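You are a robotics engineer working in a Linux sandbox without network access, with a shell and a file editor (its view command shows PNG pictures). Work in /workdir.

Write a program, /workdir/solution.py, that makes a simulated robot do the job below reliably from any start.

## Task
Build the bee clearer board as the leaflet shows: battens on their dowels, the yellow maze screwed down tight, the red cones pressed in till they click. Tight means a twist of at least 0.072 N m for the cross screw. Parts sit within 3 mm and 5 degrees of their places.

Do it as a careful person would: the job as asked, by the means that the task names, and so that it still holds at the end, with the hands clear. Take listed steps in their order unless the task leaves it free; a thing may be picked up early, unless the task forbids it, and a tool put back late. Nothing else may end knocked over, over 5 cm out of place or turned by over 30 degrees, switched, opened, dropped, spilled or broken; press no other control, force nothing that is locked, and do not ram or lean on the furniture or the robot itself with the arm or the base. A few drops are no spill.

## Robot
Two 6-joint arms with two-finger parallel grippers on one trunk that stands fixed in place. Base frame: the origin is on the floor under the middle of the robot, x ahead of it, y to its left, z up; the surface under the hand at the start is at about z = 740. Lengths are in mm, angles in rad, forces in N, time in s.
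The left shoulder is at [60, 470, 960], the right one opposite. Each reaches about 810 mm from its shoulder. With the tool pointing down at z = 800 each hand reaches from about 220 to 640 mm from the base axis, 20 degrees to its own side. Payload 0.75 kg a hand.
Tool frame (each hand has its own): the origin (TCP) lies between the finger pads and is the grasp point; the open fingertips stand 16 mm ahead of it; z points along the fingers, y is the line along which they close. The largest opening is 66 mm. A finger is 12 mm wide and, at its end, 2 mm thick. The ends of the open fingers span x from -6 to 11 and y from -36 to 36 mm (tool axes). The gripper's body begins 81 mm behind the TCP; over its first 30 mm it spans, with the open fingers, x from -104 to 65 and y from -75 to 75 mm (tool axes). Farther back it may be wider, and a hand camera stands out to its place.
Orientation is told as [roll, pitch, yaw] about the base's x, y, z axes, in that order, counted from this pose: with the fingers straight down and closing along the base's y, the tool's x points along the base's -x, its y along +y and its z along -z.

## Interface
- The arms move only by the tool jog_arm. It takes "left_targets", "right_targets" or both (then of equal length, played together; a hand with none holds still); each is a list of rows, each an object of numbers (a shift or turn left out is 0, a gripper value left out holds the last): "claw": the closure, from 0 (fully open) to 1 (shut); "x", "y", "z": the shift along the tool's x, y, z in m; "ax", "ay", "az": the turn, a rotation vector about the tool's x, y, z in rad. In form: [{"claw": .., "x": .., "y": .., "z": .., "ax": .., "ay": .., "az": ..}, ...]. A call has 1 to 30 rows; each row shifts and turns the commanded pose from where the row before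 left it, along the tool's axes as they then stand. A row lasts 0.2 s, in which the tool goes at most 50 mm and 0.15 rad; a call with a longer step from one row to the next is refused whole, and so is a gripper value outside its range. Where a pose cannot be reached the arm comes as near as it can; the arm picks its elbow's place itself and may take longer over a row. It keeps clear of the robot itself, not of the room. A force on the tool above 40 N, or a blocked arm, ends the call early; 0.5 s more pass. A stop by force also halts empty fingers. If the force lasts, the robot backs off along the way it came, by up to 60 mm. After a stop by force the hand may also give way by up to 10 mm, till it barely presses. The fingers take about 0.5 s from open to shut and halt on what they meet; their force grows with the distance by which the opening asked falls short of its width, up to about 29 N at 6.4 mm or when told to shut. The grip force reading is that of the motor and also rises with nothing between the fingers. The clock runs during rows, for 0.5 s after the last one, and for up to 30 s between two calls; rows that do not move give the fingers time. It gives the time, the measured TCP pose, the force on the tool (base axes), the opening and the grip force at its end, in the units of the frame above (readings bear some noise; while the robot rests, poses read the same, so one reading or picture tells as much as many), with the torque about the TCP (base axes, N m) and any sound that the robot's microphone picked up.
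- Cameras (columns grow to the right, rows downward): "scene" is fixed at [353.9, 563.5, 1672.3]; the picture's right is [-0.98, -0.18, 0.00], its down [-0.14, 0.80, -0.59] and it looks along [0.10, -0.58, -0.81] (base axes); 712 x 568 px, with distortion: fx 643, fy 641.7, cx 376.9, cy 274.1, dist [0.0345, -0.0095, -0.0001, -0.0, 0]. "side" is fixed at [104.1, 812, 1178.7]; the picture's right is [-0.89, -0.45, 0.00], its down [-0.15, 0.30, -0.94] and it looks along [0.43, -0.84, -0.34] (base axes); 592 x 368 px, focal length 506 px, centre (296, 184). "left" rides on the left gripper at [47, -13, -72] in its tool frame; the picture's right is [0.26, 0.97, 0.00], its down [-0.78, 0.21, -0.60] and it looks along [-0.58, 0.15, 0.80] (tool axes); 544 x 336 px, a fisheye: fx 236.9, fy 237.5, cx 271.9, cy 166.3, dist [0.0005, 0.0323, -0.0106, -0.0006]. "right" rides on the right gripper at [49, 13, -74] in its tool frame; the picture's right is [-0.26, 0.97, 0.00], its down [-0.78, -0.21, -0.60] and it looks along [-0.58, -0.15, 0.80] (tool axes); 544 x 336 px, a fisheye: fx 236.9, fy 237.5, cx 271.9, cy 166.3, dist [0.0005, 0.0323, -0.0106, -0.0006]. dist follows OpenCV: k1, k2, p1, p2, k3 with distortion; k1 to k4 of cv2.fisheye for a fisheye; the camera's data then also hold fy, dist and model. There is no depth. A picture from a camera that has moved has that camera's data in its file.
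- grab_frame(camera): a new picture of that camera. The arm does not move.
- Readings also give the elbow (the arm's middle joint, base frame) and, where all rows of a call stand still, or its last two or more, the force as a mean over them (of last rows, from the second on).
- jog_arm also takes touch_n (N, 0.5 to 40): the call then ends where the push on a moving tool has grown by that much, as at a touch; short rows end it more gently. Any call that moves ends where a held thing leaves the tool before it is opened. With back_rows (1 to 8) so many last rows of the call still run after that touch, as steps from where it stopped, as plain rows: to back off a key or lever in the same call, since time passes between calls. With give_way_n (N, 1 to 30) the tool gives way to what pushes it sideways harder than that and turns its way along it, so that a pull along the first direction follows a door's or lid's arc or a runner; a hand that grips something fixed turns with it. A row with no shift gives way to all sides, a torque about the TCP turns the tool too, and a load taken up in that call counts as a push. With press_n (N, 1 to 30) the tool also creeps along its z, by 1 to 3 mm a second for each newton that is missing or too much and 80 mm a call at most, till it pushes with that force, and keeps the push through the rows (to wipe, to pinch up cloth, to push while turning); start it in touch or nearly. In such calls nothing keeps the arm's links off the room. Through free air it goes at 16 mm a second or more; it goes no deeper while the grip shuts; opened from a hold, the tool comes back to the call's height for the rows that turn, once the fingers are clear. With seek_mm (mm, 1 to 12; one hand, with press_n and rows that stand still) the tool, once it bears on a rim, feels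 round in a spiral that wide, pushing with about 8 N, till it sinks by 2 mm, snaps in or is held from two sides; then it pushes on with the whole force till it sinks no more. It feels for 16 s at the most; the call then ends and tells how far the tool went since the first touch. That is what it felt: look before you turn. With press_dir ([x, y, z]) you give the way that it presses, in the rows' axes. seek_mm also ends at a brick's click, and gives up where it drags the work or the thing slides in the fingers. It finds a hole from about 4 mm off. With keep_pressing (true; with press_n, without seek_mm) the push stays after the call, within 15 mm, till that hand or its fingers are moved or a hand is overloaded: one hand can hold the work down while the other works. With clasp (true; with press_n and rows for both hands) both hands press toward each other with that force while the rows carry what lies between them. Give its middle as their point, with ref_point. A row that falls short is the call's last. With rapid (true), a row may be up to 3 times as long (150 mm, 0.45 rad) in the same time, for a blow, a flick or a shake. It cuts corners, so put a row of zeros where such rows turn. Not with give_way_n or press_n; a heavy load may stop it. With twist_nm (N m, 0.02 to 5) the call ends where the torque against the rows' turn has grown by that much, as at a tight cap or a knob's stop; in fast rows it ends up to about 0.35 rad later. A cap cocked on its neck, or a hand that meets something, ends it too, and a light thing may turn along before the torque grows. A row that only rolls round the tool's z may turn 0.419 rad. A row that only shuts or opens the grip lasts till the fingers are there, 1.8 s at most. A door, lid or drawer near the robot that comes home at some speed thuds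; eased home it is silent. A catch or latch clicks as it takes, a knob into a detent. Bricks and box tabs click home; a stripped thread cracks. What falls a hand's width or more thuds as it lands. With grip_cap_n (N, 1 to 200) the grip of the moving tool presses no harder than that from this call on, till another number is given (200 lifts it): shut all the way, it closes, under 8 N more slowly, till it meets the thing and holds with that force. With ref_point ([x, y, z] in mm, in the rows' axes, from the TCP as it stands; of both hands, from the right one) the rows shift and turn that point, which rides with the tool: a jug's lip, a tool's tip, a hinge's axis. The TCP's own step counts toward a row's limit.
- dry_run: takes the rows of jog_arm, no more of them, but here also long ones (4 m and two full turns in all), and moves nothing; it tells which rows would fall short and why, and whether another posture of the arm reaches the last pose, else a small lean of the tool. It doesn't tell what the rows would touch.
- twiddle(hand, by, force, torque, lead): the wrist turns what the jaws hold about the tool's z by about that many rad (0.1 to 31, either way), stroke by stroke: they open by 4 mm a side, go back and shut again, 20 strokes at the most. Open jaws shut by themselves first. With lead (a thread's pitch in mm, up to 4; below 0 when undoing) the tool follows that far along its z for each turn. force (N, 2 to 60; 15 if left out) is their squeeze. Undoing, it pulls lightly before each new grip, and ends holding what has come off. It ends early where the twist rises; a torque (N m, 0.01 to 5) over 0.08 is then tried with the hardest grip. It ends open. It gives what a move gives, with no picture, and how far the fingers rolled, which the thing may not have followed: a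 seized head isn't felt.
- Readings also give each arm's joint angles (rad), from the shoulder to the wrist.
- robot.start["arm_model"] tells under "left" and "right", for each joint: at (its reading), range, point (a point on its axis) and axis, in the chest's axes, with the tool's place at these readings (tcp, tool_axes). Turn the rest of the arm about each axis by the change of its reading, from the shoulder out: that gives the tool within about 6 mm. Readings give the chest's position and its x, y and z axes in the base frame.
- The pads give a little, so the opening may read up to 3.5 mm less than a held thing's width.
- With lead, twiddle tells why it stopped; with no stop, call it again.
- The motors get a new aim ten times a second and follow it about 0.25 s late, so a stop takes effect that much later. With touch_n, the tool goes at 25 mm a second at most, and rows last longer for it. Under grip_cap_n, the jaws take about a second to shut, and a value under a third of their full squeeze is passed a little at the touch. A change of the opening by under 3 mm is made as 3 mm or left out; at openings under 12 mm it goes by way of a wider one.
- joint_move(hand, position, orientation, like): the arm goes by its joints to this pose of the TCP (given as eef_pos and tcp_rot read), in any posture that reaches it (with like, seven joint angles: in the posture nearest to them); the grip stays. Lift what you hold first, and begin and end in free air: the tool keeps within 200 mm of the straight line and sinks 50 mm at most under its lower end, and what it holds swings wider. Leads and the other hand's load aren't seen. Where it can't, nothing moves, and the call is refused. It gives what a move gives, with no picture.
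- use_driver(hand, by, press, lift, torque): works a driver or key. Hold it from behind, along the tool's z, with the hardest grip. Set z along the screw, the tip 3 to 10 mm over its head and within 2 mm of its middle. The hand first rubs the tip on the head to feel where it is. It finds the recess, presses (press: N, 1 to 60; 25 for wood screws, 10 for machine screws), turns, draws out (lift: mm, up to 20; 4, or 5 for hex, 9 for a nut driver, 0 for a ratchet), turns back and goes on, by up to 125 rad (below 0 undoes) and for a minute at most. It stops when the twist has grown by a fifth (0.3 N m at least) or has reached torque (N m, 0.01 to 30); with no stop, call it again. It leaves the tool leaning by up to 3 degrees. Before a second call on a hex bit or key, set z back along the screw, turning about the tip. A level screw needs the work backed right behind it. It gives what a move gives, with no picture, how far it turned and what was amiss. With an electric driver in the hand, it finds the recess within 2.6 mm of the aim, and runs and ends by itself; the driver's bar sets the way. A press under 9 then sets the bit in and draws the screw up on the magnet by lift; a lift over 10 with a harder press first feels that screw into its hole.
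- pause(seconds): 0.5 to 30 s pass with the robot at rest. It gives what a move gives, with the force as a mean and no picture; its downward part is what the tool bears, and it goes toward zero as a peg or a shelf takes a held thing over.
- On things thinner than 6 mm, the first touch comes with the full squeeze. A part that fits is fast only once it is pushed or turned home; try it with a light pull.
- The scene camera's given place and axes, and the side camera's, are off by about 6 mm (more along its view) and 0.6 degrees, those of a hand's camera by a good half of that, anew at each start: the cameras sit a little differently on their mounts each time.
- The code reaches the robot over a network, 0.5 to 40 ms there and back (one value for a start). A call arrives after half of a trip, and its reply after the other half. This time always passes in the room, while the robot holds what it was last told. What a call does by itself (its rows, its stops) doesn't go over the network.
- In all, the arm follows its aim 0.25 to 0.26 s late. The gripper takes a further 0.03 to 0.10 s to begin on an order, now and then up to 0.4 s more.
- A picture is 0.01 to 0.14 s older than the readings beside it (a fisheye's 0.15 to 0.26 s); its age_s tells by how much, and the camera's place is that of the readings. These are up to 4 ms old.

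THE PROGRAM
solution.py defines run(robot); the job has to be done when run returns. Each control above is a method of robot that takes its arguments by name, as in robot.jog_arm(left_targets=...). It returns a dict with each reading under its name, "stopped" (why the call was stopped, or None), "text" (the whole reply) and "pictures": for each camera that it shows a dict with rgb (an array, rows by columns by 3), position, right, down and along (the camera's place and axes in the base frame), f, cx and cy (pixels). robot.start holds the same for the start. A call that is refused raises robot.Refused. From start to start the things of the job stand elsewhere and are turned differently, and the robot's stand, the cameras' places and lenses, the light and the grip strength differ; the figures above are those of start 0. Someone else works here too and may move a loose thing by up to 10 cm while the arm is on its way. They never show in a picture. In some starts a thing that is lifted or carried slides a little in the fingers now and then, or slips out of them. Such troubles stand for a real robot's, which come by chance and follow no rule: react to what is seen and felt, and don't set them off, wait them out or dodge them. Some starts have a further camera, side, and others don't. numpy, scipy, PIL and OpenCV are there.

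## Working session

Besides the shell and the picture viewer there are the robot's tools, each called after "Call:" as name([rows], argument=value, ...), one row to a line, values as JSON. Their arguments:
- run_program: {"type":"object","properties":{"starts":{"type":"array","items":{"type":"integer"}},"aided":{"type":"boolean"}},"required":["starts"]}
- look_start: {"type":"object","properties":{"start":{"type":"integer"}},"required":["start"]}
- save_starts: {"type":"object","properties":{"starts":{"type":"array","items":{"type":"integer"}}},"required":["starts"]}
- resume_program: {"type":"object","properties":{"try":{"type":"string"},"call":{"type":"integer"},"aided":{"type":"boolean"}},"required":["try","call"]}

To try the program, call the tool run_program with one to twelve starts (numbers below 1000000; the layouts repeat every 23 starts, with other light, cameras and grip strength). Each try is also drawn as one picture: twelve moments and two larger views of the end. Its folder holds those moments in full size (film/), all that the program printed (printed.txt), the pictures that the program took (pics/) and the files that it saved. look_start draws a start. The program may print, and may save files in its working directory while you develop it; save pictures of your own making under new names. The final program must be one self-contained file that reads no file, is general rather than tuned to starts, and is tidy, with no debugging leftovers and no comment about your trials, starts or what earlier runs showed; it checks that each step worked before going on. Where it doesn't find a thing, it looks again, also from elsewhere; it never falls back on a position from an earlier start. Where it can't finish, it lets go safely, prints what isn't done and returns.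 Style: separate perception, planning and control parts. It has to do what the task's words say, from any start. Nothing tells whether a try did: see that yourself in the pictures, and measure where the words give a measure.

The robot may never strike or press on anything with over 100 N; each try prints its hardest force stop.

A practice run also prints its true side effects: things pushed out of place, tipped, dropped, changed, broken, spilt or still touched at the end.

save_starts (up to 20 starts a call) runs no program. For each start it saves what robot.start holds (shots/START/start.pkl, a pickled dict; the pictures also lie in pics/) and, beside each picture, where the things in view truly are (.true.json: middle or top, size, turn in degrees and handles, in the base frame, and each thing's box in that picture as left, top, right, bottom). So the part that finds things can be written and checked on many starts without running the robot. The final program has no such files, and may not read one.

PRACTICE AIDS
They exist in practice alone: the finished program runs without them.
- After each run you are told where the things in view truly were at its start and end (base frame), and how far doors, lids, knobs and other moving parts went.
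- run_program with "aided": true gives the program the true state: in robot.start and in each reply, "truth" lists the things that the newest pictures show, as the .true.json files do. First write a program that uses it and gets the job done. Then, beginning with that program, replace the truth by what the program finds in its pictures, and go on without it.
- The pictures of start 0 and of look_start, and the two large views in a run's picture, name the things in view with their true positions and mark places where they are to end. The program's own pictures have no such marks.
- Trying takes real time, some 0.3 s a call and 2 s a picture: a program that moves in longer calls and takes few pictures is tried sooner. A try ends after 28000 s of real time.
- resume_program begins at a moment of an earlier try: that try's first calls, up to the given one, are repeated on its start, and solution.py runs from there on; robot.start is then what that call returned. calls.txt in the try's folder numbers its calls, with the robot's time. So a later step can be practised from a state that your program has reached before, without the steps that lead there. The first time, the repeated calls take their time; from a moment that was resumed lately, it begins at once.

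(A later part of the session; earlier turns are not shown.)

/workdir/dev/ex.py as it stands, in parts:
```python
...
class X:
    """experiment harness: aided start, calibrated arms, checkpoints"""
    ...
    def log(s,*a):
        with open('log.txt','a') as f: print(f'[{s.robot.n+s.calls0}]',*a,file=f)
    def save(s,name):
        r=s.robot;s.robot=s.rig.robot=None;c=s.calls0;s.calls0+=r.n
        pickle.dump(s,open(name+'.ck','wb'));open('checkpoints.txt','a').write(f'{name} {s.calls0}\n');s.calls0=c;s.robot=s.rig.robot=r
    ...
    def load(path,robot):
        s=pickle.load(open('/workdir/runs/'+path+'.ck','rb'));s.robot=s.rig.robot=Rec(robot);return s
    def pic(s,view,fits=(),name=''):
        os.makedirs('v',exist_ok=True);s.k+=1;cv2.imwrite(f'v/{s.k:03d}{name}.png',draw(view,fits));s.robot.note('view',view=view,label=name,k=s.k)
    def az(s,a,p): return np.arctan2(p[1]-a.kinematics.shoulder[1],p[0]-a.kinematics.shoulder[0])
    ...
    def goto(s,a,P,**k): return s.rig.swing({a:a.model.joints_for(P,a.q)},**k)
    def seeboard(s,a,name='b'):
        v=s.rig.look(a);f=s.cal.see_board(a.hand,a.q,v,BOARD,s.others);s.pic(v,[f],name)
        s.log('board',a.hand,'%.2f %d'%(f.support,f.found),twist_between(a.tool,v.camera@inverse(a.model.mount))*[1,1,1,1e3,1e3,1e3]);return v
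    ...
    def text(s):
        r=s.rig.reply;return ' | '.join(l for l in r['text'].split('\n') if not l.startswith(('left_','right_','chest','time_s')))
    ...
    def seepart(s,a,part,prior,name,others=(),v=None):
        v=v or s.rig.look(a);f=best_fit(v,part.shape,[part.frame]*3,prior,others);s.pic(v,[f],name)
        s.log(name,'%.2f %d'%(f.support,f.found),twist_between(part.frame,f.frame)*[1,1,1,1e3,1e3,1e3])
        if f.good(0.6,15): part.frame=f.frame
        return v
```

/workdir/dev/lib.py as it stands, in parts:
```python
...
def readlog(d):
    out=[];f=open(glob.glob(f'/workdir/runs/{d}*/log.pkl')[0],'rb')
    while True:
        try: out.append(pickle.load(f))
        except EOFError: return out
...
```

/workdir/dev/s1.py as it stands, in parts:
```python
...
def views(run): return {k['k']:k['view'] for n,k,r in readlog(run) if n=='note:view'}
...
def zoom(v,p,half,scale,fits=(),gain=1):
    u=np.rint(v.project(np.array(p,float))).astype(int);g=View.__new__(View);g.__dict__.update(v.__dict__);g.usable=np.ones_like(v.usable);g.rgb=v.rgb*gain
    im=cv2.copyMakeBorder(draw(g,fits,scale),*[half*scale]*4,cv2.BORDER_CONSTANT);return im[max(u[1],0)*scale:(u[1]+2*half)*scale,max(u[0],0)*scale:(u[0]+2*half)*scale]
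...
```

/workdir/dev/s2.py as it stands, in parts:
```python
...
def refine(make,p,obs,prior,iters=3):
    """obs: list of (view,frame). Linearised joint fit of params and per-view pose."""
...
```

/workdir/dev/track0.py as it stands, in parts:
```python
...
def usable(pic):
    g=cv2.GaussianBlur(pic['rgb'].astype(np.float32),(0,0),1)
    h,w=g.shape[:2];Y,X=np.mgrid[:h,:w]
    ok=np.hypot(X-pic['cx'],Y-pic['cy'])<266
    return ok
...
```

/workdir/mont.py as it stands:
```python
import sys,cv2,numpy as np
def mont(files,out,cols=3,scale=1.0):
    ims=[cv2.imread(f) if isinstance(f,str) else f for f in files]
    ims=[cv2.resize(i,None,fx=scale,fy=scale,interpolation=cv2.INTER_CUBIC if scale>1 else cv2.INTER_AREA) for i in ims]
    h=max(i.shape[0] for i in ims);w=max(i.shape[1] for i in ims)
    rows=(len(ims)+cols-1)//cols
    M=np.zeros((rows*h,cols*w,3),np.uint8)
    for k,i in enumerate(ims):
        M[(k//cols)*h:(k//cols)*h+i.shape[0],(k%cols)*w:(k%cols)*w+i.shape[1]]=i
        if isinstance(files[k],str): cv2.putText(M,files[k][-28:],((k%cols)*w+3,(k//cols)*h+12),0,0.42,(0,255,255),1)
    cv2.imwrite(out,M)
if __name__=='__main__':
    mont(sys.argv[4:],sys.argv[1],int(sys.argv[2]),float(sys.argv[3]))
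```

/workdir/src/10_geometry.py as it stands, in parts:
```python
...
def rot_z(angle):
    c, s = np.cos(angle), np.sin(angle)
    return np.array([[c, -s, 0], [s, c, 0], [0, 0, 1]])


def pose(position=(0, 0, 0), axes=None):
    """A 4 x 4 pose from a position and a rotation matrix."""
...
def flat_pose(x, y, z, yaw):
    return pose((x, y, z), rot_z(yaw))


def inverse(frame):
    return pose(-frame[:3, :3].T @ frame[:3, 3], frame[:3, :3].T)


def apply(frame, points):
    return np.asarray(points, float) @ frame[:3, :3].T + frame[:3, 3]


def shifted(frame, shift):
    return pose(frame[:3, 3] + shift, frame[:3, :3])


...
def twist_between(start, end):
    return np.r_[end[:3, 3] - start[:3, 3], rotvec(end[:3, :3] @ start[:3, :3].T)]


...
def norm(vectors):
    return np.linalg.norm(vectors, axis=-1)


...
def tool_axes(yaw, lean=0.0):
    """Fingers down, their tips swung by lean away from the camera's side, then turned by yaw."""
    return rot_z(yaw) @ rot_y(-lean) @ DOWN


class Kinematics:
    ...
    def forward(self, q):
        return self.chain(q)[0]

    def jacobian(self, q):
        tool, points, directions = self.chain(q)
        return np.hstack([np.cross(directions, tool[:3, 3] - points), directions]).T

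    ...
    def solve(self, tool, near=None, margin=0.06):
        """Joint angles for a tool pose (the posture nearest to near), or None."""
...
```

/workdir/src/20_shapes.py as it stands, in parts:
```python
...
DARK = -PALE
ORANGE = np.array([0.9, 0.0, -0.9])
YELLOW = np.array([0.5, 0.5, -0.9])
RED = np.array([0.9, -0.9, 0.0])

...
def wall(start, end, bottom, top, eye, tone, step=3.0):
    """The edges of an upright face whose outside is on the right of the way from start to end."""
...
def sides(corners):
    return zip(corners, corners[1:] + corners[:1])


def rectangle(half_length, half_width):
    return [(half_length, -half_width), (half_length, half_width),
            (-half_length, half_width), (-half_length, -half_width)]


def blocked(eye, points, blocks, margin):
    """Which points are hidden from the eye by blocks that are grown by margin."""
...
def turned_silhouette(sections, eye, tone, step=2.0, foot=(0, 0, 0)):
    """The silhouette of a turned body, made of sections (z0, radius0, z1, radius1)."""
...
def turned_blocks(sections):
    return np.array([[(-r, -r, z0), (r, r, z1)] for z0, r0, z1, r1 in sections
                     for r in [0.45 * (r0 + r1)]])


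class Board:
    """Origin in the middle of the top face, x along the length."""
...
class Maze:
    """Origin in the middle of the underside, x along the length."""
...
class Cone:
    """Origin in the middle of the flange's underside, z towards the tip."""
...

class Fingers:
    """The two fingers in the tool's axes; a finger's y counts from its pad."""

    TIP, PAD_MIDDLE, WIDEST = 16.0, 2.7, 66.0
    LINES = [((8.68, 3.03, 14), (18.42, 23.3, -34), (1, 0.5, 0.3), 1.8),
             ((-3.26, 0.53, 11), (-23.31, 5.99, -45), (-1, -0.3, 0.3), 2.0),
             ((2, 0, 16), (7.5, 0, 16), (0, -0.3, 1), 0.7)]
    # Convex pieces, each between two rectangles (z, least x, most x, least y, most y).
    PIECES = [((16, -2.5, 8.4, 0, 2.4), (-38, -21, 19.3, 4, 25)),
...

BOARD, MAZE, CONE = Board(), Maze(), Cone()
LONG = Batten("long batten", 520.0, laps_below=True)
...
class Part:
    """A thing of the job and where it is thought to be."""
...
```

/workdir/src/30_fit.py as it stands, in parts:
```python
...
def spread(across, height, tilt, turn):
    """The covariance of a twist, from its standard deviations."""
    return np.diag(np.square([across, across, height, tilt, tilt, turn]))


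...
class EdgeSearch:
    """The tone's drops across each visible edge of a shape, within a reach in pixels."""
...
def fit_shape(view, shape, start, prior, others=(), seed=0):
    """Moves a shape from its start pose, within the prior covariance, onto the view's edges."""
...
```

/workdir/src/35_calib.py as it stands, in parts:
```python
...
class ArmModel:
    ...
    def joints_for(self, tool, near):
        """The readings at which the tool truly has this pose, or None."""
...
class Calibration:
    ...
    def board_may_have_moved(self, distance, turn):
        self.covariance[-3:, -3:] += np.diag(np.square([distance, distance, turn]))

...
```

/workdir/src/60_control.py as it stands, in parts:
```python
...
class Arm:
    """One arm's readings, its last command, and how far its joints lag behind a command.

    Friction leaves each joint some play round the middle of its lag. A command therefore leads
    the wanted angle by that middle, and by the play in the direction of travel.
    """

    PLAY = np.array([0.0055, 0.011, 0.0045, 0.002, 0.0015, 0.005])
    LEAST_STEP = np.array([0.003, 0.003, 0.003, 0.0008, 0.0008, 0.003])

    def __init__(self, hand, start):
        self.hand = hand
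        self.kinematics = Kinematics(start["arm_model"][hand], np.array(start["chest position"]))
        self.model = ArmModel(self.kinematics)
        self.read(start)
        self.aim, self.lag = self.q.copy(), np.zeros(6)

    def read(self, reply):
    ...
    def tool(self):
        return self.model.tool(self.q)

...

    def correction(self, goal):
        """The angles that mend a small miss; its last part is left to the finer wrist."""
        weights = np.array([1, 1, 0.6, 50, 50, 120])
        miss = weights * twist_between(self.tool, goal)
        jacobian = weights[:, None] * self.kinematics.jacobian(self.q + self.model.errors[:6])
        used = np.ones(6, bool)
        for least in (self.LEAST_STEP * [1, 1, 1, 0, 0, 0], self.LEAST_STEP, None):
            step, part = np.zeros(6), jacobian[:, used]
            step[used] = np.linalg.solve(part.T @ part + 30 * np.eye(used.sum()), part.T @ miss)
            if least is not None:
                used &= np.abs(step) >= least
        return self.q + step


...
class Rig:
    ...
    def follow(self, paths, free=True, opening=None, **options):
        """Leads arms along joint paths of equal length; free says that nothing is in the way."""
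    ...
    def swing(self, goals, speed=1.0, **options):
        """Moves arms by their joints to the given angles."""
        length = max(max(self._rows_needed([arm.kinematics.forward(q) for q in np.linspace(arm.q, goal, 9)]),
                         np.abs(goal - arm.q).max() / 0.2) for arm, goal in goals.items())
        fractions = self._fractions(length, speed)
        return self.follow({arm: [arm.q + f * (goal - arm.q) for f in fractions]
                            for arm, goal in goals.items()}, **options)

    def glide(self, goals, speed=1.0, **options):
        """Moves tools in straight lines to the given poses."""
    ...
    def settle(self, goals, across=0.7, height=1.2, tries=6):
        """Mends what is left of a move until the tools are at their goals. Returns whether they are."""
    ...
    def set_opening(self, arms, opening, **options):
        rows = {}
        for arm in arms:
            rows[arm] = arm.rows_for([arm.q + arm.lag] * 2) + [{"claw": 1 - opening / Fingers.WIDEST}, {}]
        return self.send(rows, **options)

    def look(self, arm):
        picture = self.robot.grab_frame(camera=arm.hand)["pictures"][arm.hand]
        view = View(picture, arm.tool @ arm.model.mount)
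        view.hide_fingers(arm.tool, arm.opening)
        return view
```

```bash
cd /workdir && python - <<'EOF'
s=open('src/20_shapes.py').read()
s=s.replace('''class Fingers:''','''class ScrewBlock:
    """The block that the screws stand in. Origin in the middle of its underside."""

    name = "screw block"
    HALF, HEIGHT = (42.0, 13.0), 12.0
    SCREWS = [np.array([x, 0, 20.0]) for x in (22.0, -22.0)]
    blocks = np.array([[(-42, -13, 0), (42, 13, HEIGHT)]]
                      + [[at - (4, 4, 8), at + (4, 4, 4)] for at in SCREWS])

    def edges(self, eye):
        edges = np.concatenate([wall(a, b, 0, self.HEIGHT, eye, BROWN, 2.5)
                                for a, b in sides(rectangle(*self.HALF))])
        return edges[~blocked(eye, edges[:, 0], self.blocks[1:], 1.0)]


class Fingers:''')
s=s.replace("YELLOW = np.array","BROWN = np.array([1.0, 0.0, -1.5])\nYELLOW = np.array")
s=s.replace("BOARD, MAZE, CONE = Board(), Maze(), Cone()","BOARD, MAZE, CONE, BLOCK = Board(), Maze(), Cone(), ScrewBlock()")
open('src/20_shapes.py','w').write(s)
EOF
cat > solution.py <<'EOF'
import sys;sys.path.insert(0,'/workdir/dev')
from ex import *
def run(robot):
    x=X.load('009_start0/maze',robot);rig=x.rig;a=x.R
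    x.cal.board_may_have_moved(1,0.003);v=x.seeboard(a);x.seepart(a,x.maze,spread(1,1,0.01,0.01),'placed',v=v);x.log(twist_between(pose(),inverse(x.board.frame)@x.maze.frame))
    block=Part(BLOCK,flat_pose(667,-480,740,deg(-90)))
    def G():
        s=apply(block.frame,BLOCK.SCREWS[1]);A=tool_axes(x.az(a,s),deg(12))
        return pose(s+2*EZ-A@(2.7,0,12.5),A)
    x.goto(a,shifted(G(),(0,0,50)));x.seepart(a,block,spread(3,1,0.004,0.03),'block');rig.set_opening([a],22)
    rig.glide({a:shifted(G(),(0,0,12))});x.seepart(a,block,spread(1,1,0.004,0.01),'block');rig.settle({a:shifted(G(),(0,0,12))})
    rig.glide({a:G()});x.log(rig.settle({a:G()}),twist_between(a.tool,G()));x.pic(rig.look(a),(),'atscrew')
    rig.set_opening([a],0);x.log(a.opening,x.text(),twist_between(a.tool,G()));x.pic(rig.look(a),(),'gripped')
    grip=inverse(a.tool)@pose(apply(block.frame,BLOCK.SCREWS[1]));x.log(grip[:3,3])
    rig.glide({a:shifted(a.tool,(0,0,45))},speed=0.4);x.log(a.opening,x.text());x.pic(rig.look(a),(),'lifted')
    def goal(h,yaw):
        p=apply(x.board.frame,(-70,0,16+h));A=tool_axes(yaw,deg(12));return pose(p-A@grip[:3,3],A)
    yaw=x.az(a,apply(x.board.frame,(-70,0,0)))
    rig.glide({a:shifted(goal(40,yaw),(0,-50,0))});rig.glide({a:shifted(goal(12,yaw),(0,-50,0))});x.seeboard(a,'overboard')
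    rig.glide({a:goal(13,yaw)});x.seeboard(a,'overhole');x.grip=grip;x.block=block
    def where(): return twist_between(pose(),inverse(x.board.frame)@a.tool@grip)[:3]-(-70,0,16)
    x.log(rig.settle({a:goal(12,yaw)},0.5),where());x.pic(rig.look(a),(),'hover');x.save('hover')
    for h in (8,4,0,-3):
        rig.swing({a:a.model.joints_for(goal(h,yaw),a.q)},free=False);x.log(h,where(),a.force,x.text());x.pic(rig.look(a),(),'down')
    x.save('in')
EOF
```

```text
(no output)
```

Call:
resume_program(try="009_start0", call=147, aided=true)

```text
start 0: the program ran to its end; ended at 243 s after 29 calls; force stops 0; side effects: clearer screw is still touched; picture: runs/010_start0/film.png
truly, at the start (base frame, mm): clearer board middle [553.0, -135.0, 753.0], turned -91.0 degrees; long batten middle [347.0, -143.0, 749.0], turned -86.0 degrees; short batten middle [579.0, 189.0, 749.0], turned -12.0 degrees; long batten middle [403.0, -122.0, 749.0], turned -91.0 degrees; short batten middle [654.0, 297.0, 749.0], turned -173.0 degrees; escape maze middle [557.0, -446.0, 745.0], turned -1.0 degrees; escape cone middle [334.0, 197.0, 752.0], turned 156.0 degrees; escape cone middle [451.0, 293.0, 752.0], turned 133.0 degrees; escape cone middle [408.0, -451.0, 752.0], turned -42.0 degrees; escape cone middle [350.0, -530.0, 752.0], turned -74.0 degrees; stubby screwdriver middle [524.0, -548.0, 756.0], turned 31.0 degrees
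truly, at the end (base frame, mm): clearer board middle [465.0, -134.0, 753.0], turned -91.0 degrees; long batten middle [327.0, -143.0, 749.0], turned -91.0 degrees; short batten middle [579.0, 189.0, 749.0], turned -12.0 degrees; long batten middle [347.0, -121.0, 749.0], turned -91.0 degrees; short batten middle [654.0, 297.0, 749.0], turned -173.0 degrees; escape maze middle [465.0, -133.0, 754.0], turned 89.0 degrees; escape cone middle [334.0, 197.0, 752.0], turned 156.0 degrees; escape cone middle [451.0, 293.0, 752.0], turned 133.0 degrees; escape cone middle [408.0, -451.0, 752.0], turned -42.0 degrees; escape cone middle [350.0, -530.0, 752.0], turned -74.0 degrees; cross screw middle [469.0, -200.0, 769.0], turned -58.0 degrees; nest board middle [505.0, 685.0, 829.0], turned -30.0 degrees; nest board middle [505.0, 685.0, 814.0], turned -30.0 degrees; scrap tray middle [545.0, 450.0, 751.0], turned -90.0 degrees; moldy nest board middle [505.0, 685.0, 799.0], turned -30.0 degrees; nest board middle [505.0, 685.0, 784.0], turned -30.0 degrees
```

```bash
cd /workdir && cat > sh.py <<'EOF'
import sys,glob,cv2
from mont import mont
# sh.py run [first last] [scale] : montage of the centre of the saved views
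run=sys.argv[1];fs=sorted(glob.glob(f'runs/{run}*/v/*.png'))
a,b=(int(sys.argv[2]),int(sys.argv[3])) if len(sys.argv)>3 else (0,99)
box=eval(sys.argv[4]) if len(sys.argv)>4 else (110,0,430,250);sc=float(sys.argv[5]) if len(sys.argv)>5 else 1
ims=[]
for f in fs[a:b]:
    im=cv2.resize(cv2.imread(f)[box[1]:box[3],box[0]:box[2]],None,fx=sc,fy=sc,interpolation=cv2.INTER_CUBIC);cv2.putText(im,f.split('/')[-1][:-4],(3,im.shape[0]-5),0,0.45,(0,255,255),1);ims.append(im)
mont(ims,'v/a.png',min(len(ims),max(1,1800//ims[0].shape[1])),1);print(len(fs),'views')
EOF
cat runs/010_start0/log.txt runs/010_start0/checkpoints.txt | sed 's/right joints allow.*\]//'; python sh.py 010 1 13 "(200,60,320,190)" 2.5
```

```text
[148] board right 1.00 156 [-0.18 -0.06 -0.74 -1.13  1.05  0.33]
[148] placed 1.00 151 [ 0.98  0.41 -0.09  0.11  0.06 -1.09]
[148] [ 1.06 -0.44 -0.21  0.    0.   -0.  ]
[150] block 0.79 58 [-0.18  0.22 -0.13 -0.06 -0.06 -7.93]
[153] block 0.72 45 [ 0.34  0.03  0.24 -1.71  0.72  2.84]
[154] True [-0.21 -0.34 -0.69 -0.    0.   -0.  ]
[156] 8.1 
[157] [ 2.97 -0.33 15.04]
[158] 8.1 
[162] board right 1.00 132 [ 0.07 -0.1   0.18  0.41 -0.54 -0.4 ]
[164] board right 1.00 110 [-0.18 -0.1   0.07  0.51  0.02 -0.25]
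[167] True [-0.1  -0.07 13.06]
[169] 8 [ 0.49 -1.29  9.31] [-4.2 -4.   3.7] 
[171] 4 [ 1.43 -2.5   9.22] [-2.9 -1.2  7. ] 
[173] 0 [ 2.83 -4.32  9.14] [-3.4 -2.7 10.6] 
[175] -3 [ 4.93 -6.79  8.55] [-1.8 -0.2 10.6] 
hover 168
in 176
14 views
```

View /workdir/v/a.png

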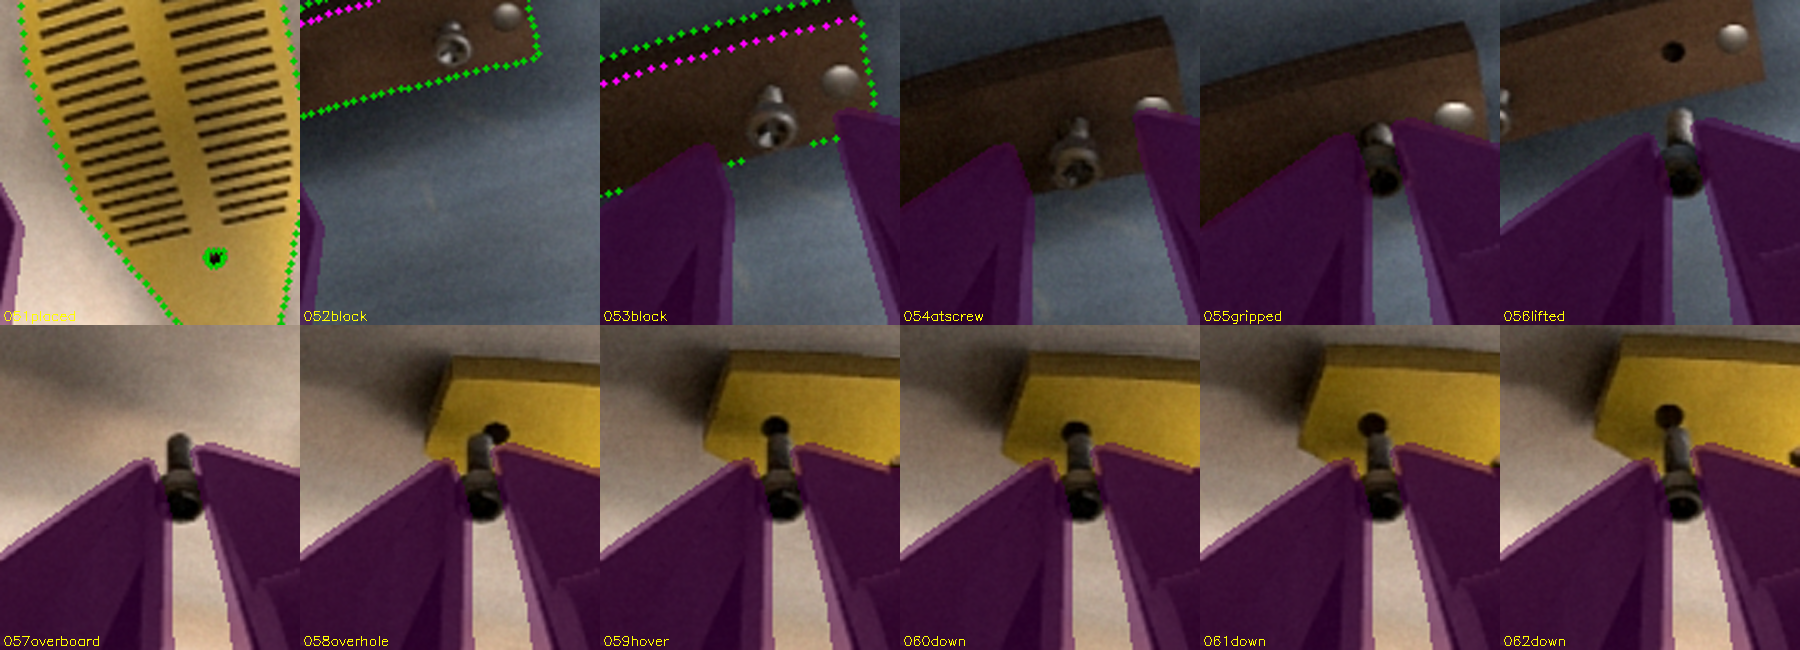

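```bash
cd /workdir && cat > dev/k1.py <<'EOF'
from ex import *
np.set_printoptions(precision=1,formatter={'float':lambda v:'%7.1f'%v})
for run,ck,lo,hi in (('009_start0','009_start0/hover',134-111,141-111),('010_start0','010_start0/hover',168-147,177-147)):
    x=pickle.load(open('runs/'+ck+'.ck','rb'));a=x.R;L=[e for e in readlog(run)[1:] if not e[0].startswith('note')]
    cmd=a.kinematics.forward(a.aim)
    for n,k,r in L[lo-1:hi]:
        if n!='jog_arm': continue
        if k is not L[lo-1][1]:
            for row in k['right_targets']: cmd=cmd@pose(1000*np.array([row.get(c,0) for c in 'xyz']),rot([row.get(c,0) for c in('ax','ay','az')]))
        a.read(r);aim=a.kinematics.solve(cmd,a.q);J=a.kinematics.jacobian(a.q);w=np.r_[a.force,1000*np.array(r['right_ft_torque'])]
        print('d',(aim-a.q)*1e3,'tau',-J.T@w)
    print(a.q*1e3)
EOF
python dev/k1.py
```

```text
d [    4.2   -11.4    16.7    10.0   -16.2    -7.2] tau [  105.9   498.9   795.7    13.7   388.0     5.8]
d [    8.3     2.6    15.7     7.6   -11.0    -5.4] tau [  518.4   654.6    51.9   210.6  -192.5    61.3]
d [   -3.0     1.2     9.5    12.4   -12.2   -15.7] tau [ -947.0   -51.1 -1069.8  -288.9  -835.0   -20.3]
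d [   -2.7     2.9    10.6    11.9   -18.0   -15.4] tau [ -122.4   810.9  -908.2  -112.7 -1062.4   -54.1]
d [   -2.7     8.0    12.1    12.5   -23.7   -15.6] tau [ -591.5  1817.7  -851.3  -281.2 -1537.9   -55.0]
d [   -2.4    15.7    16.2    11.5   -26.7   -14.1] tau [ -720.6  4850.2  1440.8  -379.3 -1091.2    -1.9]
d [    3.2    22.2    16.2    10.7   -30.2   -11.8] tau [  406.9  7841.5  2437.1  -170.5 -1438.6  -172.0]
[  676.5   832.1  1260.5    61.0  1021.1  -844.6]
d [   10.0     6.8     3.4     5.5   -12.1    -0.1] tau [  511.7   891.9 -1148.7   141.8  -865.8     2.5]
d [    4.4    14.6    13.3     9.5   -13.4    -3.5] tau [ -340.8  2839.6   677.3    -1.6  -314.4    70.9]
d [    3.2    20.8    17.2    13.8   -15.9   -15.3] tau [  237.3  4461.7  1264.9    37.7  -292.8   -23.3]
d [   -2.0    23.6    19.8    10.3    -8.4   -11.9] tau [ -390.3  4878.3  2267.8  -131.1   171.5    -6.7]
[  563.6   570.3  1713.7    62.7   598.8    -4.9]
```

```bash
cd /workdir && python - <<'EOF'
s=open('src/60_control.py').read()
s=s.replace('''    LEAST_STEP =''','''    STIFFNESS = np.array([300, 300, 200, 45, 45, 20]) * 1000.0
    LEAST_STEP =''')
s=s.replace('''    def correction(self, goal):''','''    def pressing(self, q, force):
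        """The angles to ask for, so that the tool stays at q and pushes with this force."""
        return q + self.kinematics.jacobian(q)[:3].T @ force / self.STIFFNESS

    def circling(self, q, radii):
        """A path on which the wrist alone leads the tool round its place at q."""
        sideways = self.kinematics.jacobian(q)[:2, 3:]
        upright = np.vstack([sideways, 150 * self.kinematics.jacobian(q)[5, 3:]])
        to_joints = np.linalg.solve(upright.T @ upright + 400 * np.eye(3), sideways.T)
        return [q + np.r_[0, 0, 0, to_joints @ (radius * rot_z(1.1 * k)[:2, 0])]
                for k, radius in enumerate(radii)]

    def correction(self, goal):''')
open('src/60_control.py','w').write(s)
EOF
cat > solution.py <<'EOF'
import sys;sys.path.insert(0,'/workdir/dev')
from ex import *
def run(robot):
    x=X.load('010_start0/hover',robot);rig=x.rig;a=x.R;grip=x.grip
    yaw=x.az(a,apply(x.board.frame,(-70,0,0)));H=x.maze.frame
    if H[:3,0]@x.board.frame[:3,0]<0: H=H@pose(axes=rot_z(np.pi))
    def goal(h,d=(0,0)):
        p=apply(H,(-70+d[0],d[1],16+h));A=tool_axes(yaw,deg(12));return pose(p-A@grip[:3,3],A)
    def where(): return twist_between(pose(),inverse(H)@a.tool@grip)[:3]-(-70,0,16)
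    for d in ((0,0),(1.5,0),(-1.5,0),(0,1.5),(0,-1.5),(2.5,0),(0,-2.5),(0,0),(0,0),(0,0)):
        rig.glide({a:goal(16,d)});rig.glide({a:goal(12,d)});x.log(d,rig.settle({a:goal(12,d)},0.6),where())
        rig.glide({a:goal(6,d)},free=False);x.log('  down',where(),a.force)
        if where()[2]>7.5:
            q=a.pressing(a.model.joints_for(goal(where()[2],d),a.q),(0,0,-3))
            rig.follow({a:a.circling(q,np.r_[np.linspace(0.5,3,14),np.linspace(3,0,6)])},free=False);x.log('  wiggle',where(),a.force)
    rig.glide({a:goal(3)},free=False);x.log('  down',where(),a.force);x.pic(rig.look(a),(),'in')
    rig.glide({a:goal(-1)},free=False);x.log('  down',where(),a.force);x.pic(rig.look(a),(),'in')
    x.H=H;x.save('in')
EOF
```

```text
(no output)
```

Call:
resume_program(try="010_start0", call=168, aided=true)

```text
start 0: the program ran to its end; ended at 318 s after 55 calls; force stops 0; side effects: clearer screw is still touched; picture: runs/011_start0/film.png
truly, at the start (base frame, mm): clearer board middle [553.0, -135.0, 753.0], turned -91.0 degrees; long batten middle [347.0, -143.0, 749.0], turned -86.0 degrees; short batten middle [579.0, 189.0, 749.0], turned -12.0 degrees; long batten middle [403.0, -122.0, 749.0], turned -91.0 degrees; short batten middle [654.0, 297.0, 749.0], turned -173.0 degrees; escape maze middle [557.0, -446.0, 745.0], turned -1.0 degrees; escape cone middle [334.0, 197.0, 752.0], turned 156.0 degrees; escape cone middle [451.0, 293.0, 752.0], turned 133.0 degrees; escape cone middle [408.0, -451.0, 752.0], turned -42.0 degrees; escape cone middle [350.0, -530.0, 752.0], turned -74.0 degrees; stubby screwdriver middle [524.0, -548.0, 756.0], turned 31.0 degrees
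truly, at the end (base frame, mm): clearer board middle [465.0, -134.0, 753.0], turned -91.0 degrees; long batten middle [327.0, -143.0, 749.0], turned -91.0 degrees; short batten middle [579.0, 189.0, 749.0], turned -12.0 degrees; long batten middle [347.0, -121.0, 749.0], turned -91.0 degrees; short batten middle [654.0, 297.0, 749.0], turned -173.0 degrees; escape maze middle [465.0, -134.0, 754.0], turned 89.0 degrees; escape cone middle [334.0, 197.0, 752.0], turned 156.0 degrees; escape cone middle [451.0, 293.0, 752.0], turned 133.0 degrees; escape cone middle [408.0, -451.0, 752.0], turned -42.0 degrees; escape cone middle [350.0, -530.0, 752.0], turned -74.0 degrees; cross screw middle [471.0, -198.0, 766.0], turned -59.0 degrees; cross screw middle [667.0, -502.0, 754.0], turned -90.0 degrees; roof board middle [505.0, 685.0, 845.0], turned -30.0 degrees; nest board middle [505.0, 685.0, 829.0], turned -30.0 degrees; nest board middle [505.0, 685.0, 814.0], turned -30.0 degrees; scrap tray middle [545.0, 450.0, 751.0], turned -90.0 degrees
```

```bash
cd /workdir && cat runs/011_start0/log.txt runs/011_start0/checkpoints.txt
```

```text
[171] (0, 0) True [ 0.31  0.01 11.95]
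[172]   down [ 0.84 -0.5   9.44] [-3.8 -1.3  4.4]
[173]   wiggle [-1.53  1.18  8.43] [ 0.1 -1.1  6.3]
[178] (1.5, 0) True [ 1.62  0.51 12.49]
[179]   down [ 3.54 -2.85  8.82] [0.7 0.1 4.5]
[180]   wiggle [2.22 0.41 6.85] [0.  0.1 3.1]
[184] (-1.5, 0) True [-1.84  0.55 12.47]
[185]   down [-0.35 -0.7   6.92] [1.  0.  2.7]
[189] (0, 1.5) True [ 0.45  1.2  10.98]
[190]   down [1.24 1.08 7.83] [-1.3  0.3  0.7]
[191]   wiggle [-4.03  0.92  4.27] [1.  0.9 2.9]
[194] (0, -1.5) True [-0.19 -1.7  12.06]
[195]   down [ 1.38 -3.33  7.28] [0.8 1.8 1.4]
[198] (2.5, 0) True [ 2.87 -0.32 11.96]
[199]   down [ 3.91 -1.36  8.78] [0.5 0.6 1.9]
[200]   wiggle [-1.2   2.44  4.96] [-1.1 -0.6  0.8]
[203] (0, -2.5) True [-0.48 -2.08 11.72]
[204]   down [ 0.45 -2.99  8.45] [0.2 0.9 1.6]
[205]   wiggle [-3.95  0.03  3.76] [-1.   0.3  1.5]
[209] (0, 0) True [-0.21  0.46 12.19]
[210]   down [-0.45 -1.09  7.18] [-0.6 -0.5  1.6]
[213] (0, 0) True [-0.36  0.06 12.98]
[214]   down [-0.47  0.49  6.97] [-2.9 -1.6  1.7]
[217] (0, 0) True [-0.12  0.52 13.04]
[218]   down [0.64 0.05 8.48] [0.1 2.  2.5]
[219]   wiggle [-3.3   3.84  3.83] [ 0.2 -1.3  0.9]
[220]   down [0.16 0.54 3.7 ] [-4.2 -2.5  1.8]
[222]   down [ 0.92 -1.35  2.77] [-5.4 -3.4  5.7]
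in 223
```

```bash
cd /workdir && python sh.py 011 0 13 "(200,60,320,190)" 3
```

```text
2 views
```

View /workdir/v/a.png

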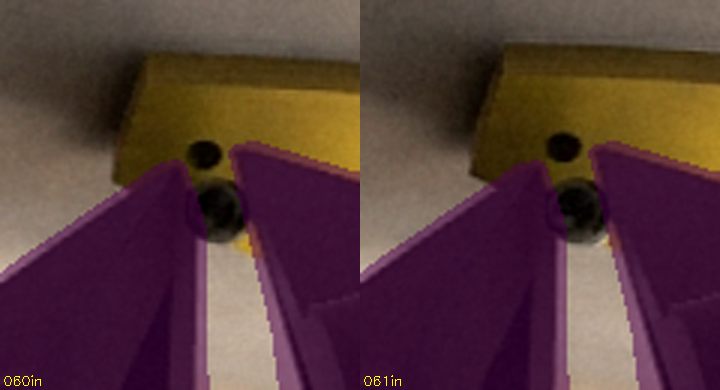

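```bash
cd /workdir && python - <<'EOF'
s=open('src/20_shapes.py').read()
s=s.replace('''class ScrewBlock:''','''class Screw:
    """Origin in the middle of the head's underside, z up."""

    name = "screw"
    LENGTH, HEAD, HEAD_RADIUS, PITCH = 16.0, 4.0, 4.5, 0.7
    SECTIONS = [(-LENGTH, 1.5, 0.5 - LENGTH, 2.0), (0.5 - LENGTH, 2.0, 0, 2.0),
                (0, HEAD_RADIUS, 3.0, HEAD_RADIUS), (3.0, HEAD_RADIUS, HEAD, 3.5)]
    blocks = turned_blocks(SECTIONS[1:])

    def edges(self, eye):
        return turned_silhouette(self.SECTIONS, eye, DARK, 0.8)


class ScrewBlock:''')
s=s.replace("BOARD, MAZE, CONE, BLOCK = Board(), Maze(), Cone(), ScrewBlock()","BOARD, MAZE, CONE, SCREW, BLOCK = Board(), Maze(), Cone(), Screw(), ScrewBlock()")
open('src/20_shapes.py','w').write(s)
EOF
cat > dev/s4.py <<'EOF'
from s1 import *
V=views('010_start0');x=pickle.load(open('runs/010_start0/hover.ck','rb'));a=x.R;ims=[]
class F_: pass
def pred(v,sh,F,others=()):
    f=F_();f.search=EdgeSearch(v,sh,F,others);f.on_edge=np.ones(len(f.search.pixels),bool);return f
for k in (53,54,55,56,57,59,60,61):
    v=V[k];tool=v.camera@inverse(a.model.mount);v.usable[:]=1
    F=pose(apply(x.block.frame,BLOCK.SCREWS[1])) if k<56 else tool@x.grip
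    fs=[pred(v,SCREW,F)]
    if k>57: fs.append(pred(v,MAZE,x.maze.frame))
    ims.append(zoom(v,apply(F,(0,0,-8)),28,8,fs,2.0))
mont(ims,'v/a.png',4,1)
EOF
python dev/s4.py
```

```text
(no output)
```

View /workdir/v/a.png

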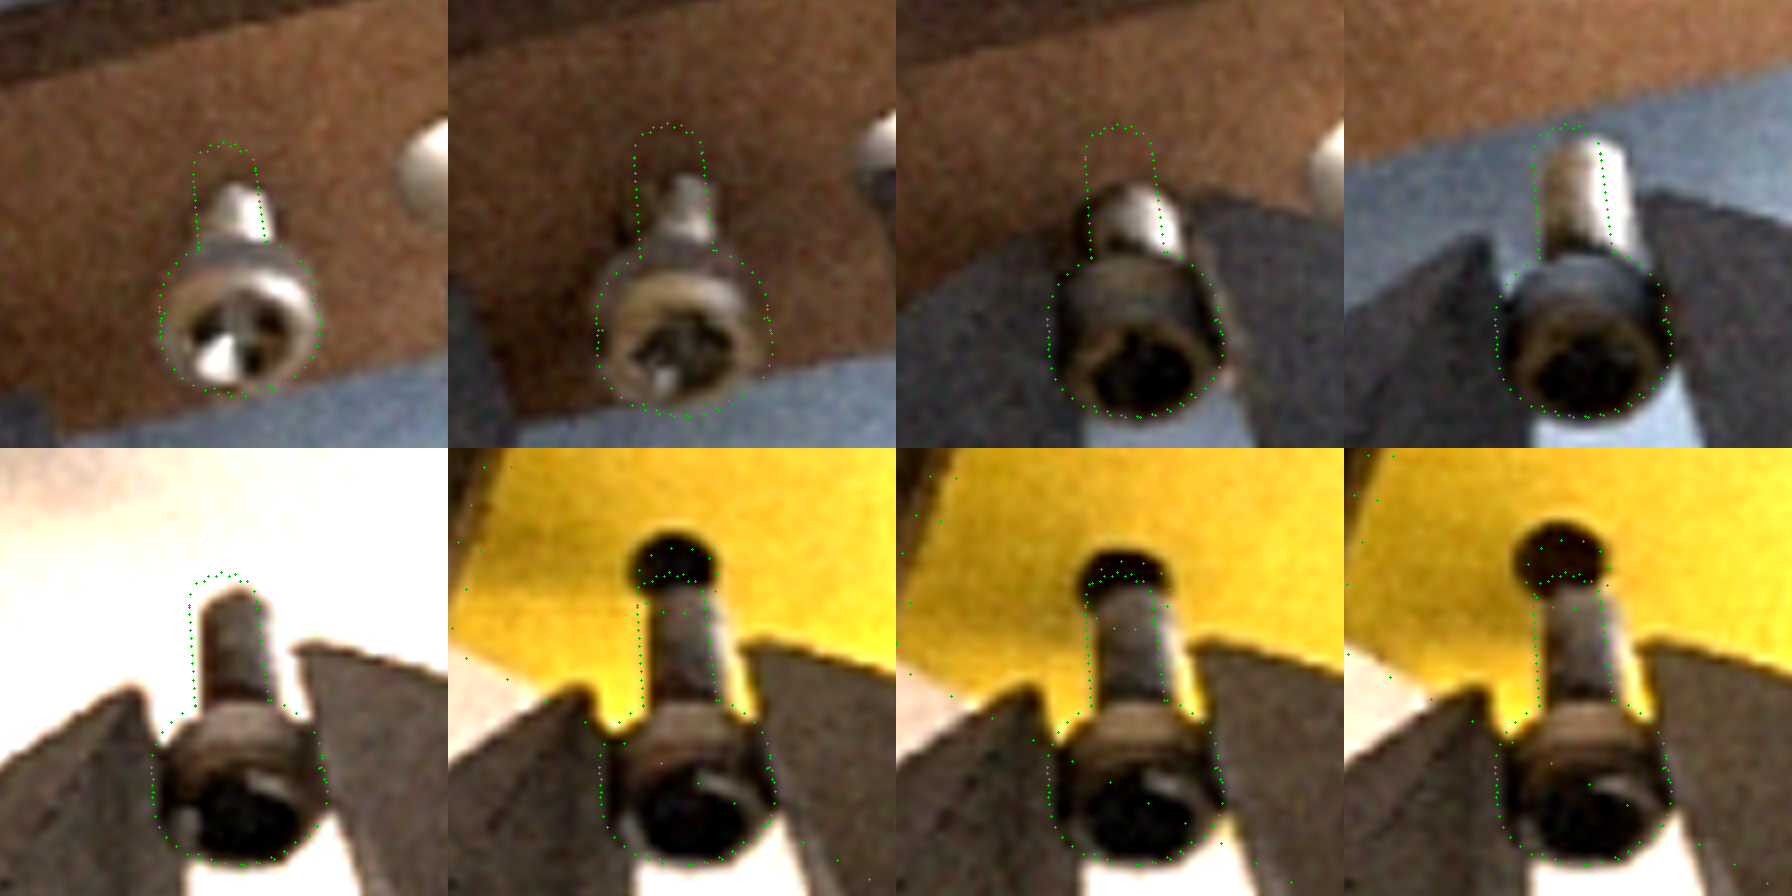

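```bash
cd /workdir && python - <<'EOF'
s=open('src/20_shapes.py').read()
s=s.replace('''    LENGTH, HEAD, HEAD_RADIUS, PITCH = 16.0, 4.0, 4.5, 0.7
    SECTIONS = [(-LENGTH, 1.5, 0.5 - LENGTH, 2.0), (0.5 - LENGTH, 2.0, 0, 2.0),
                (0, HEAD_RADIUS, 3.0, HEAD_RADIUS), (3.0, HEAD_RADIUS, HEAD, 3.5)]''','''    LENGTH, HEAD, HEAD_RADIUS, PITCH = 16.0, 4.0, 4.4, 0.8
    SECTIONS = [(-LENGTH, 1.5, 0.8 - LENGTH, 2.3), (0.8 - LENGTH, 2.3, 0, 2.3),
                (0, HEAD_RADIUS, 3.0, HEAD_RADIUS), (3.0, HEAD_RADIUS, HEAD, 3.5)]''')
s=s.replace("turned_silhouette(self.SECTIONS, eye, DARK, 0.8)","turned_silhouette(self.SECTIONS, eye, STEEL, 0.8)")
s=s.replace("RED = np.array","STEEL = np.array([-0.6, -0.6, 0.5])\nRED = np.array")
open('src/20_shapes.py','w').write(s)
EOF
cat > dev/s5.py <<'EOF'
from s2 import *
V=views('010_start0');x=pickle.load(open('runs/010_start0/hover.ck','rb'));a=x.R
def msc(p):
    s=Screw();L,r,rt,R,h,Rt,H=p;s.SECTIONS=[(-16,rt,L-16,r),(L-16,r,0,r),(0,R,h,R),(h,R,H,Rt)];return s
obs=[]
for k in (57,58):
    v=V[k];tool=v.camera@inverse(a.model.mount);obs.append((v,tool@x.grip))
pr=np.diag(np.square([.7,.7,.3,.04,.04,.001]))
p,obs=refine(msc,[0.8,2.3,1.5,4.4,3,3.5,4],obs,pr,2)
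ims=[]
for k in (57,58,59,60):
    v=V[k];tool=v.camera@inverse(a.model.mount);F=tool@x.grip;f=fit_shape(v,SCREW,F,pr);g=inverse(tool)@f.frame
    print(f.support,f.found,g[:3,3],apply(g,(0,0,-16)),g[:3,2]);ims.append(zoom(v,apply(F,(0,0,-8)),28,8,[f],1.3))
print(x.grip[:3,3],apply(x.grip,(0,0,-16)))
mont(ims,'v/a.png',4,1)
EOF
python dev/s5.py
```

```text
[0.82 2.3  1.9  4.38 3.01 3.52 4.28] +- [0.69 0.06 0.51 0.09 0.14 0.42 0.47] [np.float64(1.0), np.float64(0.86)]
[0.76 2.29 2.05 4.31 3.11 3.6  4.32] +- [0.3  0.06 0.17 0.11 0.19 0.14 0.15] [np.float64(1.0), np.float64(0.84)]
1.0 26.029720447224772 [ 2.38 -0.17 15.12] [ 4.9   0.11 30.92] [-0.16 -0.02 -0.99]
0.8649344457065795 22.663664491299055 [ 2.42 -0.14 15.1 ] [ 5.02  0.21 30.88] [-0.16 -0.02 -0.99]
0.8005075424361056 23.037745722433847 [ 2.5  -0.15 15.07] [ 5.83  0.28 30.72] [-0.21 -0.03 -0.98]
0.8733255561655134 25.81761346667449 [ 2.71  0.02 14.88] [ 7.79  0.62 30.04] [-0.32 -0.04 -0.95]
[ 2.97 -0.33 15.04] [ 6.33 -0.34 30.69]
```

View /workdir/v/a.png

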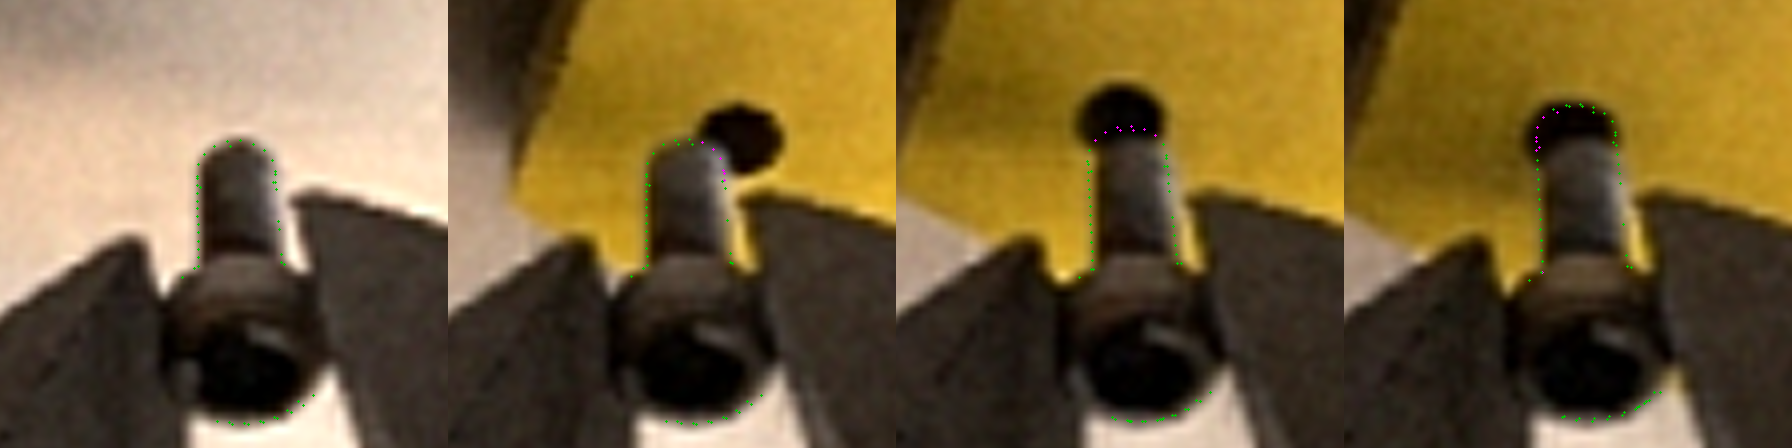

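```bash
cd /workdir && python - <<'EOF'
s=open('src/20_shapes.py').read()
s=s.replace('''    LENGTH, HEAD, HEAD_RADIUS, PITCH = 16.0, 4.0, 4.4, 0.8
    SECTIONS = [(-LENGTH, 1.5, 0.8 - LENGTH, 2.3), (0.8 - LENGTH, 2.3, 0, 2.3),''','''    LENGTH, HEAD, HEAD_RADIUS, PITCH = 16.0, 4.0, 4.3, 0.8
    SECTIONS = [(-LENGTH, 1.8, 0.8 - LENGTH, 2.3), (0.8 - LENGTH, 2.3, 0, 2.3),''')
open('src/20_shapes.py','w').write(s)
EOF
cat > solution.py <<'EOF'
import sys;sys.path.insert(0,'/workdir/dev')
from ex import *
def run(robot):
    x=X.load('010_start0/hover',robot);rig=x.rig;a=x.R;grip=x.grip
    yaw=x.az(a,apply(x.board.frame,(-70,0,0)));maze=x.maze
    if maze.frame[:3,0]@x.board.frame[:3,0]<0: maze.frame=maze.frame@pose(axes=rot_z(np.pi))
    A=tool_axes(yaw,deg(12));screw=Part(SCREW,None)
    def tip(): return apply(a.tool@grip,(0,0,-16))
    def hole(): return apply(maze.frame,(-70,0,10))
    def goal(d): return pose(hole()+d-A@apply(grip,(0,0,-16)),A)
    def measure():
        nonlocal grip
        rig.glide({a:goal((0,0,6))});rig.glide({a:goal((0,-22,6))});screw.frame=a.tool@grip
        x.others=[maze];x.cal.board_may_have_moved(0.5,0.002);v=x.seeboard(a);v.camera=a.tool@a.model.mount;screw.frame=a.tool@grip
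        x.seepart(a,screw,np.diag(np.square([.7,.7,.3,.04,.04,.001])),'screw',v=v);grip=inverse(a.tool)@screw.frame;x.log('tip',apply(grip,(0,0,-16)),grip[:3,2])
        x.seepart(a,maze,spread(1,1,0.004,0.01),'maze',[screw],v=v)
    measure();done=0
    for trial in range(12):
        J=a.kinematics.jacobian(a.q)[:,1];v=J[:3]+np.cross(J[3:],tip()-a.tool[:3,3]);rate=-v[2];v=v/v[2]
        rig.glide({a:goal(v*2.5)})
        for k in range(10):
            e=tip()-hole();h=e[2];miss=e-v*h
            if norm(miss)<0.4 and 1.0<h<4.5: break
            rig.swing({a:a.correction(goal(v*np.clip(h,1.5,4)))})
        q0=a.q;rig.swing({a:a.q+np.eye(6)[1]*(h+3)/rate},free=False);e=tip()-hole()
        x.log('settle',k,miss.round(1),'h %.1f'%h,'peck',e.round(1),a.force,((a.q-q0)*1e3).round())
        if e[2]<-1.8:
            done+=1;x.pic(rig.look(a),(),'in')
            if done==6 or trial>9: break
        rig.glide({a:shifted(a.tool,(0,0,5))})
        if trial%4==3: measure()
    for d in (-6,-9): rig.glide({a:goal((0,0,d))},free=False);x.log('down',tip()-hole(),a.force)
    x.pic(rig.look(a),(),'in');x.grip=grip;x.save('in')
EOF
```

```text
(no output)
```

Call:
resume_program(try="010_start0", call=168, aided=true)

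```text
start 0: the program ran to its end; ended at 331 s after 99 calls; force stops 0; side effects: clearer screw is still touched; picture: runs/012_start0/film.png
truly, at the start (base frame, mm): clearer board middle [553.0, -135.0, 753.0], turned -91.0 degrees; long batten middle [347.0, -143.0, 749.0], turned -86.0 degrees; short batten middle [579.0, 189.0, 749.0], turned -12.0 degrees; long batten middle [403.0, -122.0, 749.0], turned -91.0 degrees; short batten middle [654.0, 297.0, 749.0], turned -173.0 degrees; escape maze middle [557.0, -446.0, 745.0], turned -1.0 degrees; escape cone middle [334.0, 197.0, 752.0], turned 156.0 degrees; escape cone middle [451.0, 293.0, 752.0], turned 133.0 degrees; escape cone middle [408.0, -451.0, 752.0], turned -42.0 degrees; escape cone middle [350.0, -530.0, 752.0], turned -74.0 degrees; stubby screwdriver middle [524.0, -548.0, 756.0], turned 31.0 degrees
truly, at the end (base frame, mm): clearer board middle [465.0, -135.0, 753.0], turned -92.0 degrees; long batten middle [327.0, -143.0, 749.0], turned -91.0 degrees; short batten middle [579.0, 189.0, 749.0], turned -12.0 degrees; long batten middle [347.0, -121.0, 749.0], turned -91.0 degrees; short batten middle [654.0, 297.0, 749.0], turned -173.0 degrees; escape maze middle [465.0, -135.0, 754.0], turned 88.0 degrees; escape cone middle [334.0, 197.0, 752.0], turned 156.0 degrees; escape cone middle [451.0, 293.0, 752.0], turned 133.0 degrees; escape cone middle [408.0, -451.0, 752.0], turned -42.0 degrees; escape cone middle [350.0, -530.0, 752.0], turned -74.0 degrees; cross screw middle [463.0, -205.0, 762.0], turned -58.0 degrees; cross screw middle [667.0, -502.0, 754.0], turned -90.0 degrees; roof board middle [505.0, 685.0, 845.0], turned -30.0 degrees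; nest board middle [505.0, 685.0, 829.0], turned -30.0 degrees; nest board middle [505.0, 685.0, 814.0], turned -30.0 degrees; scrap tray middle [545.0, 450.0, 751.0], turned -90.0 degrees
```

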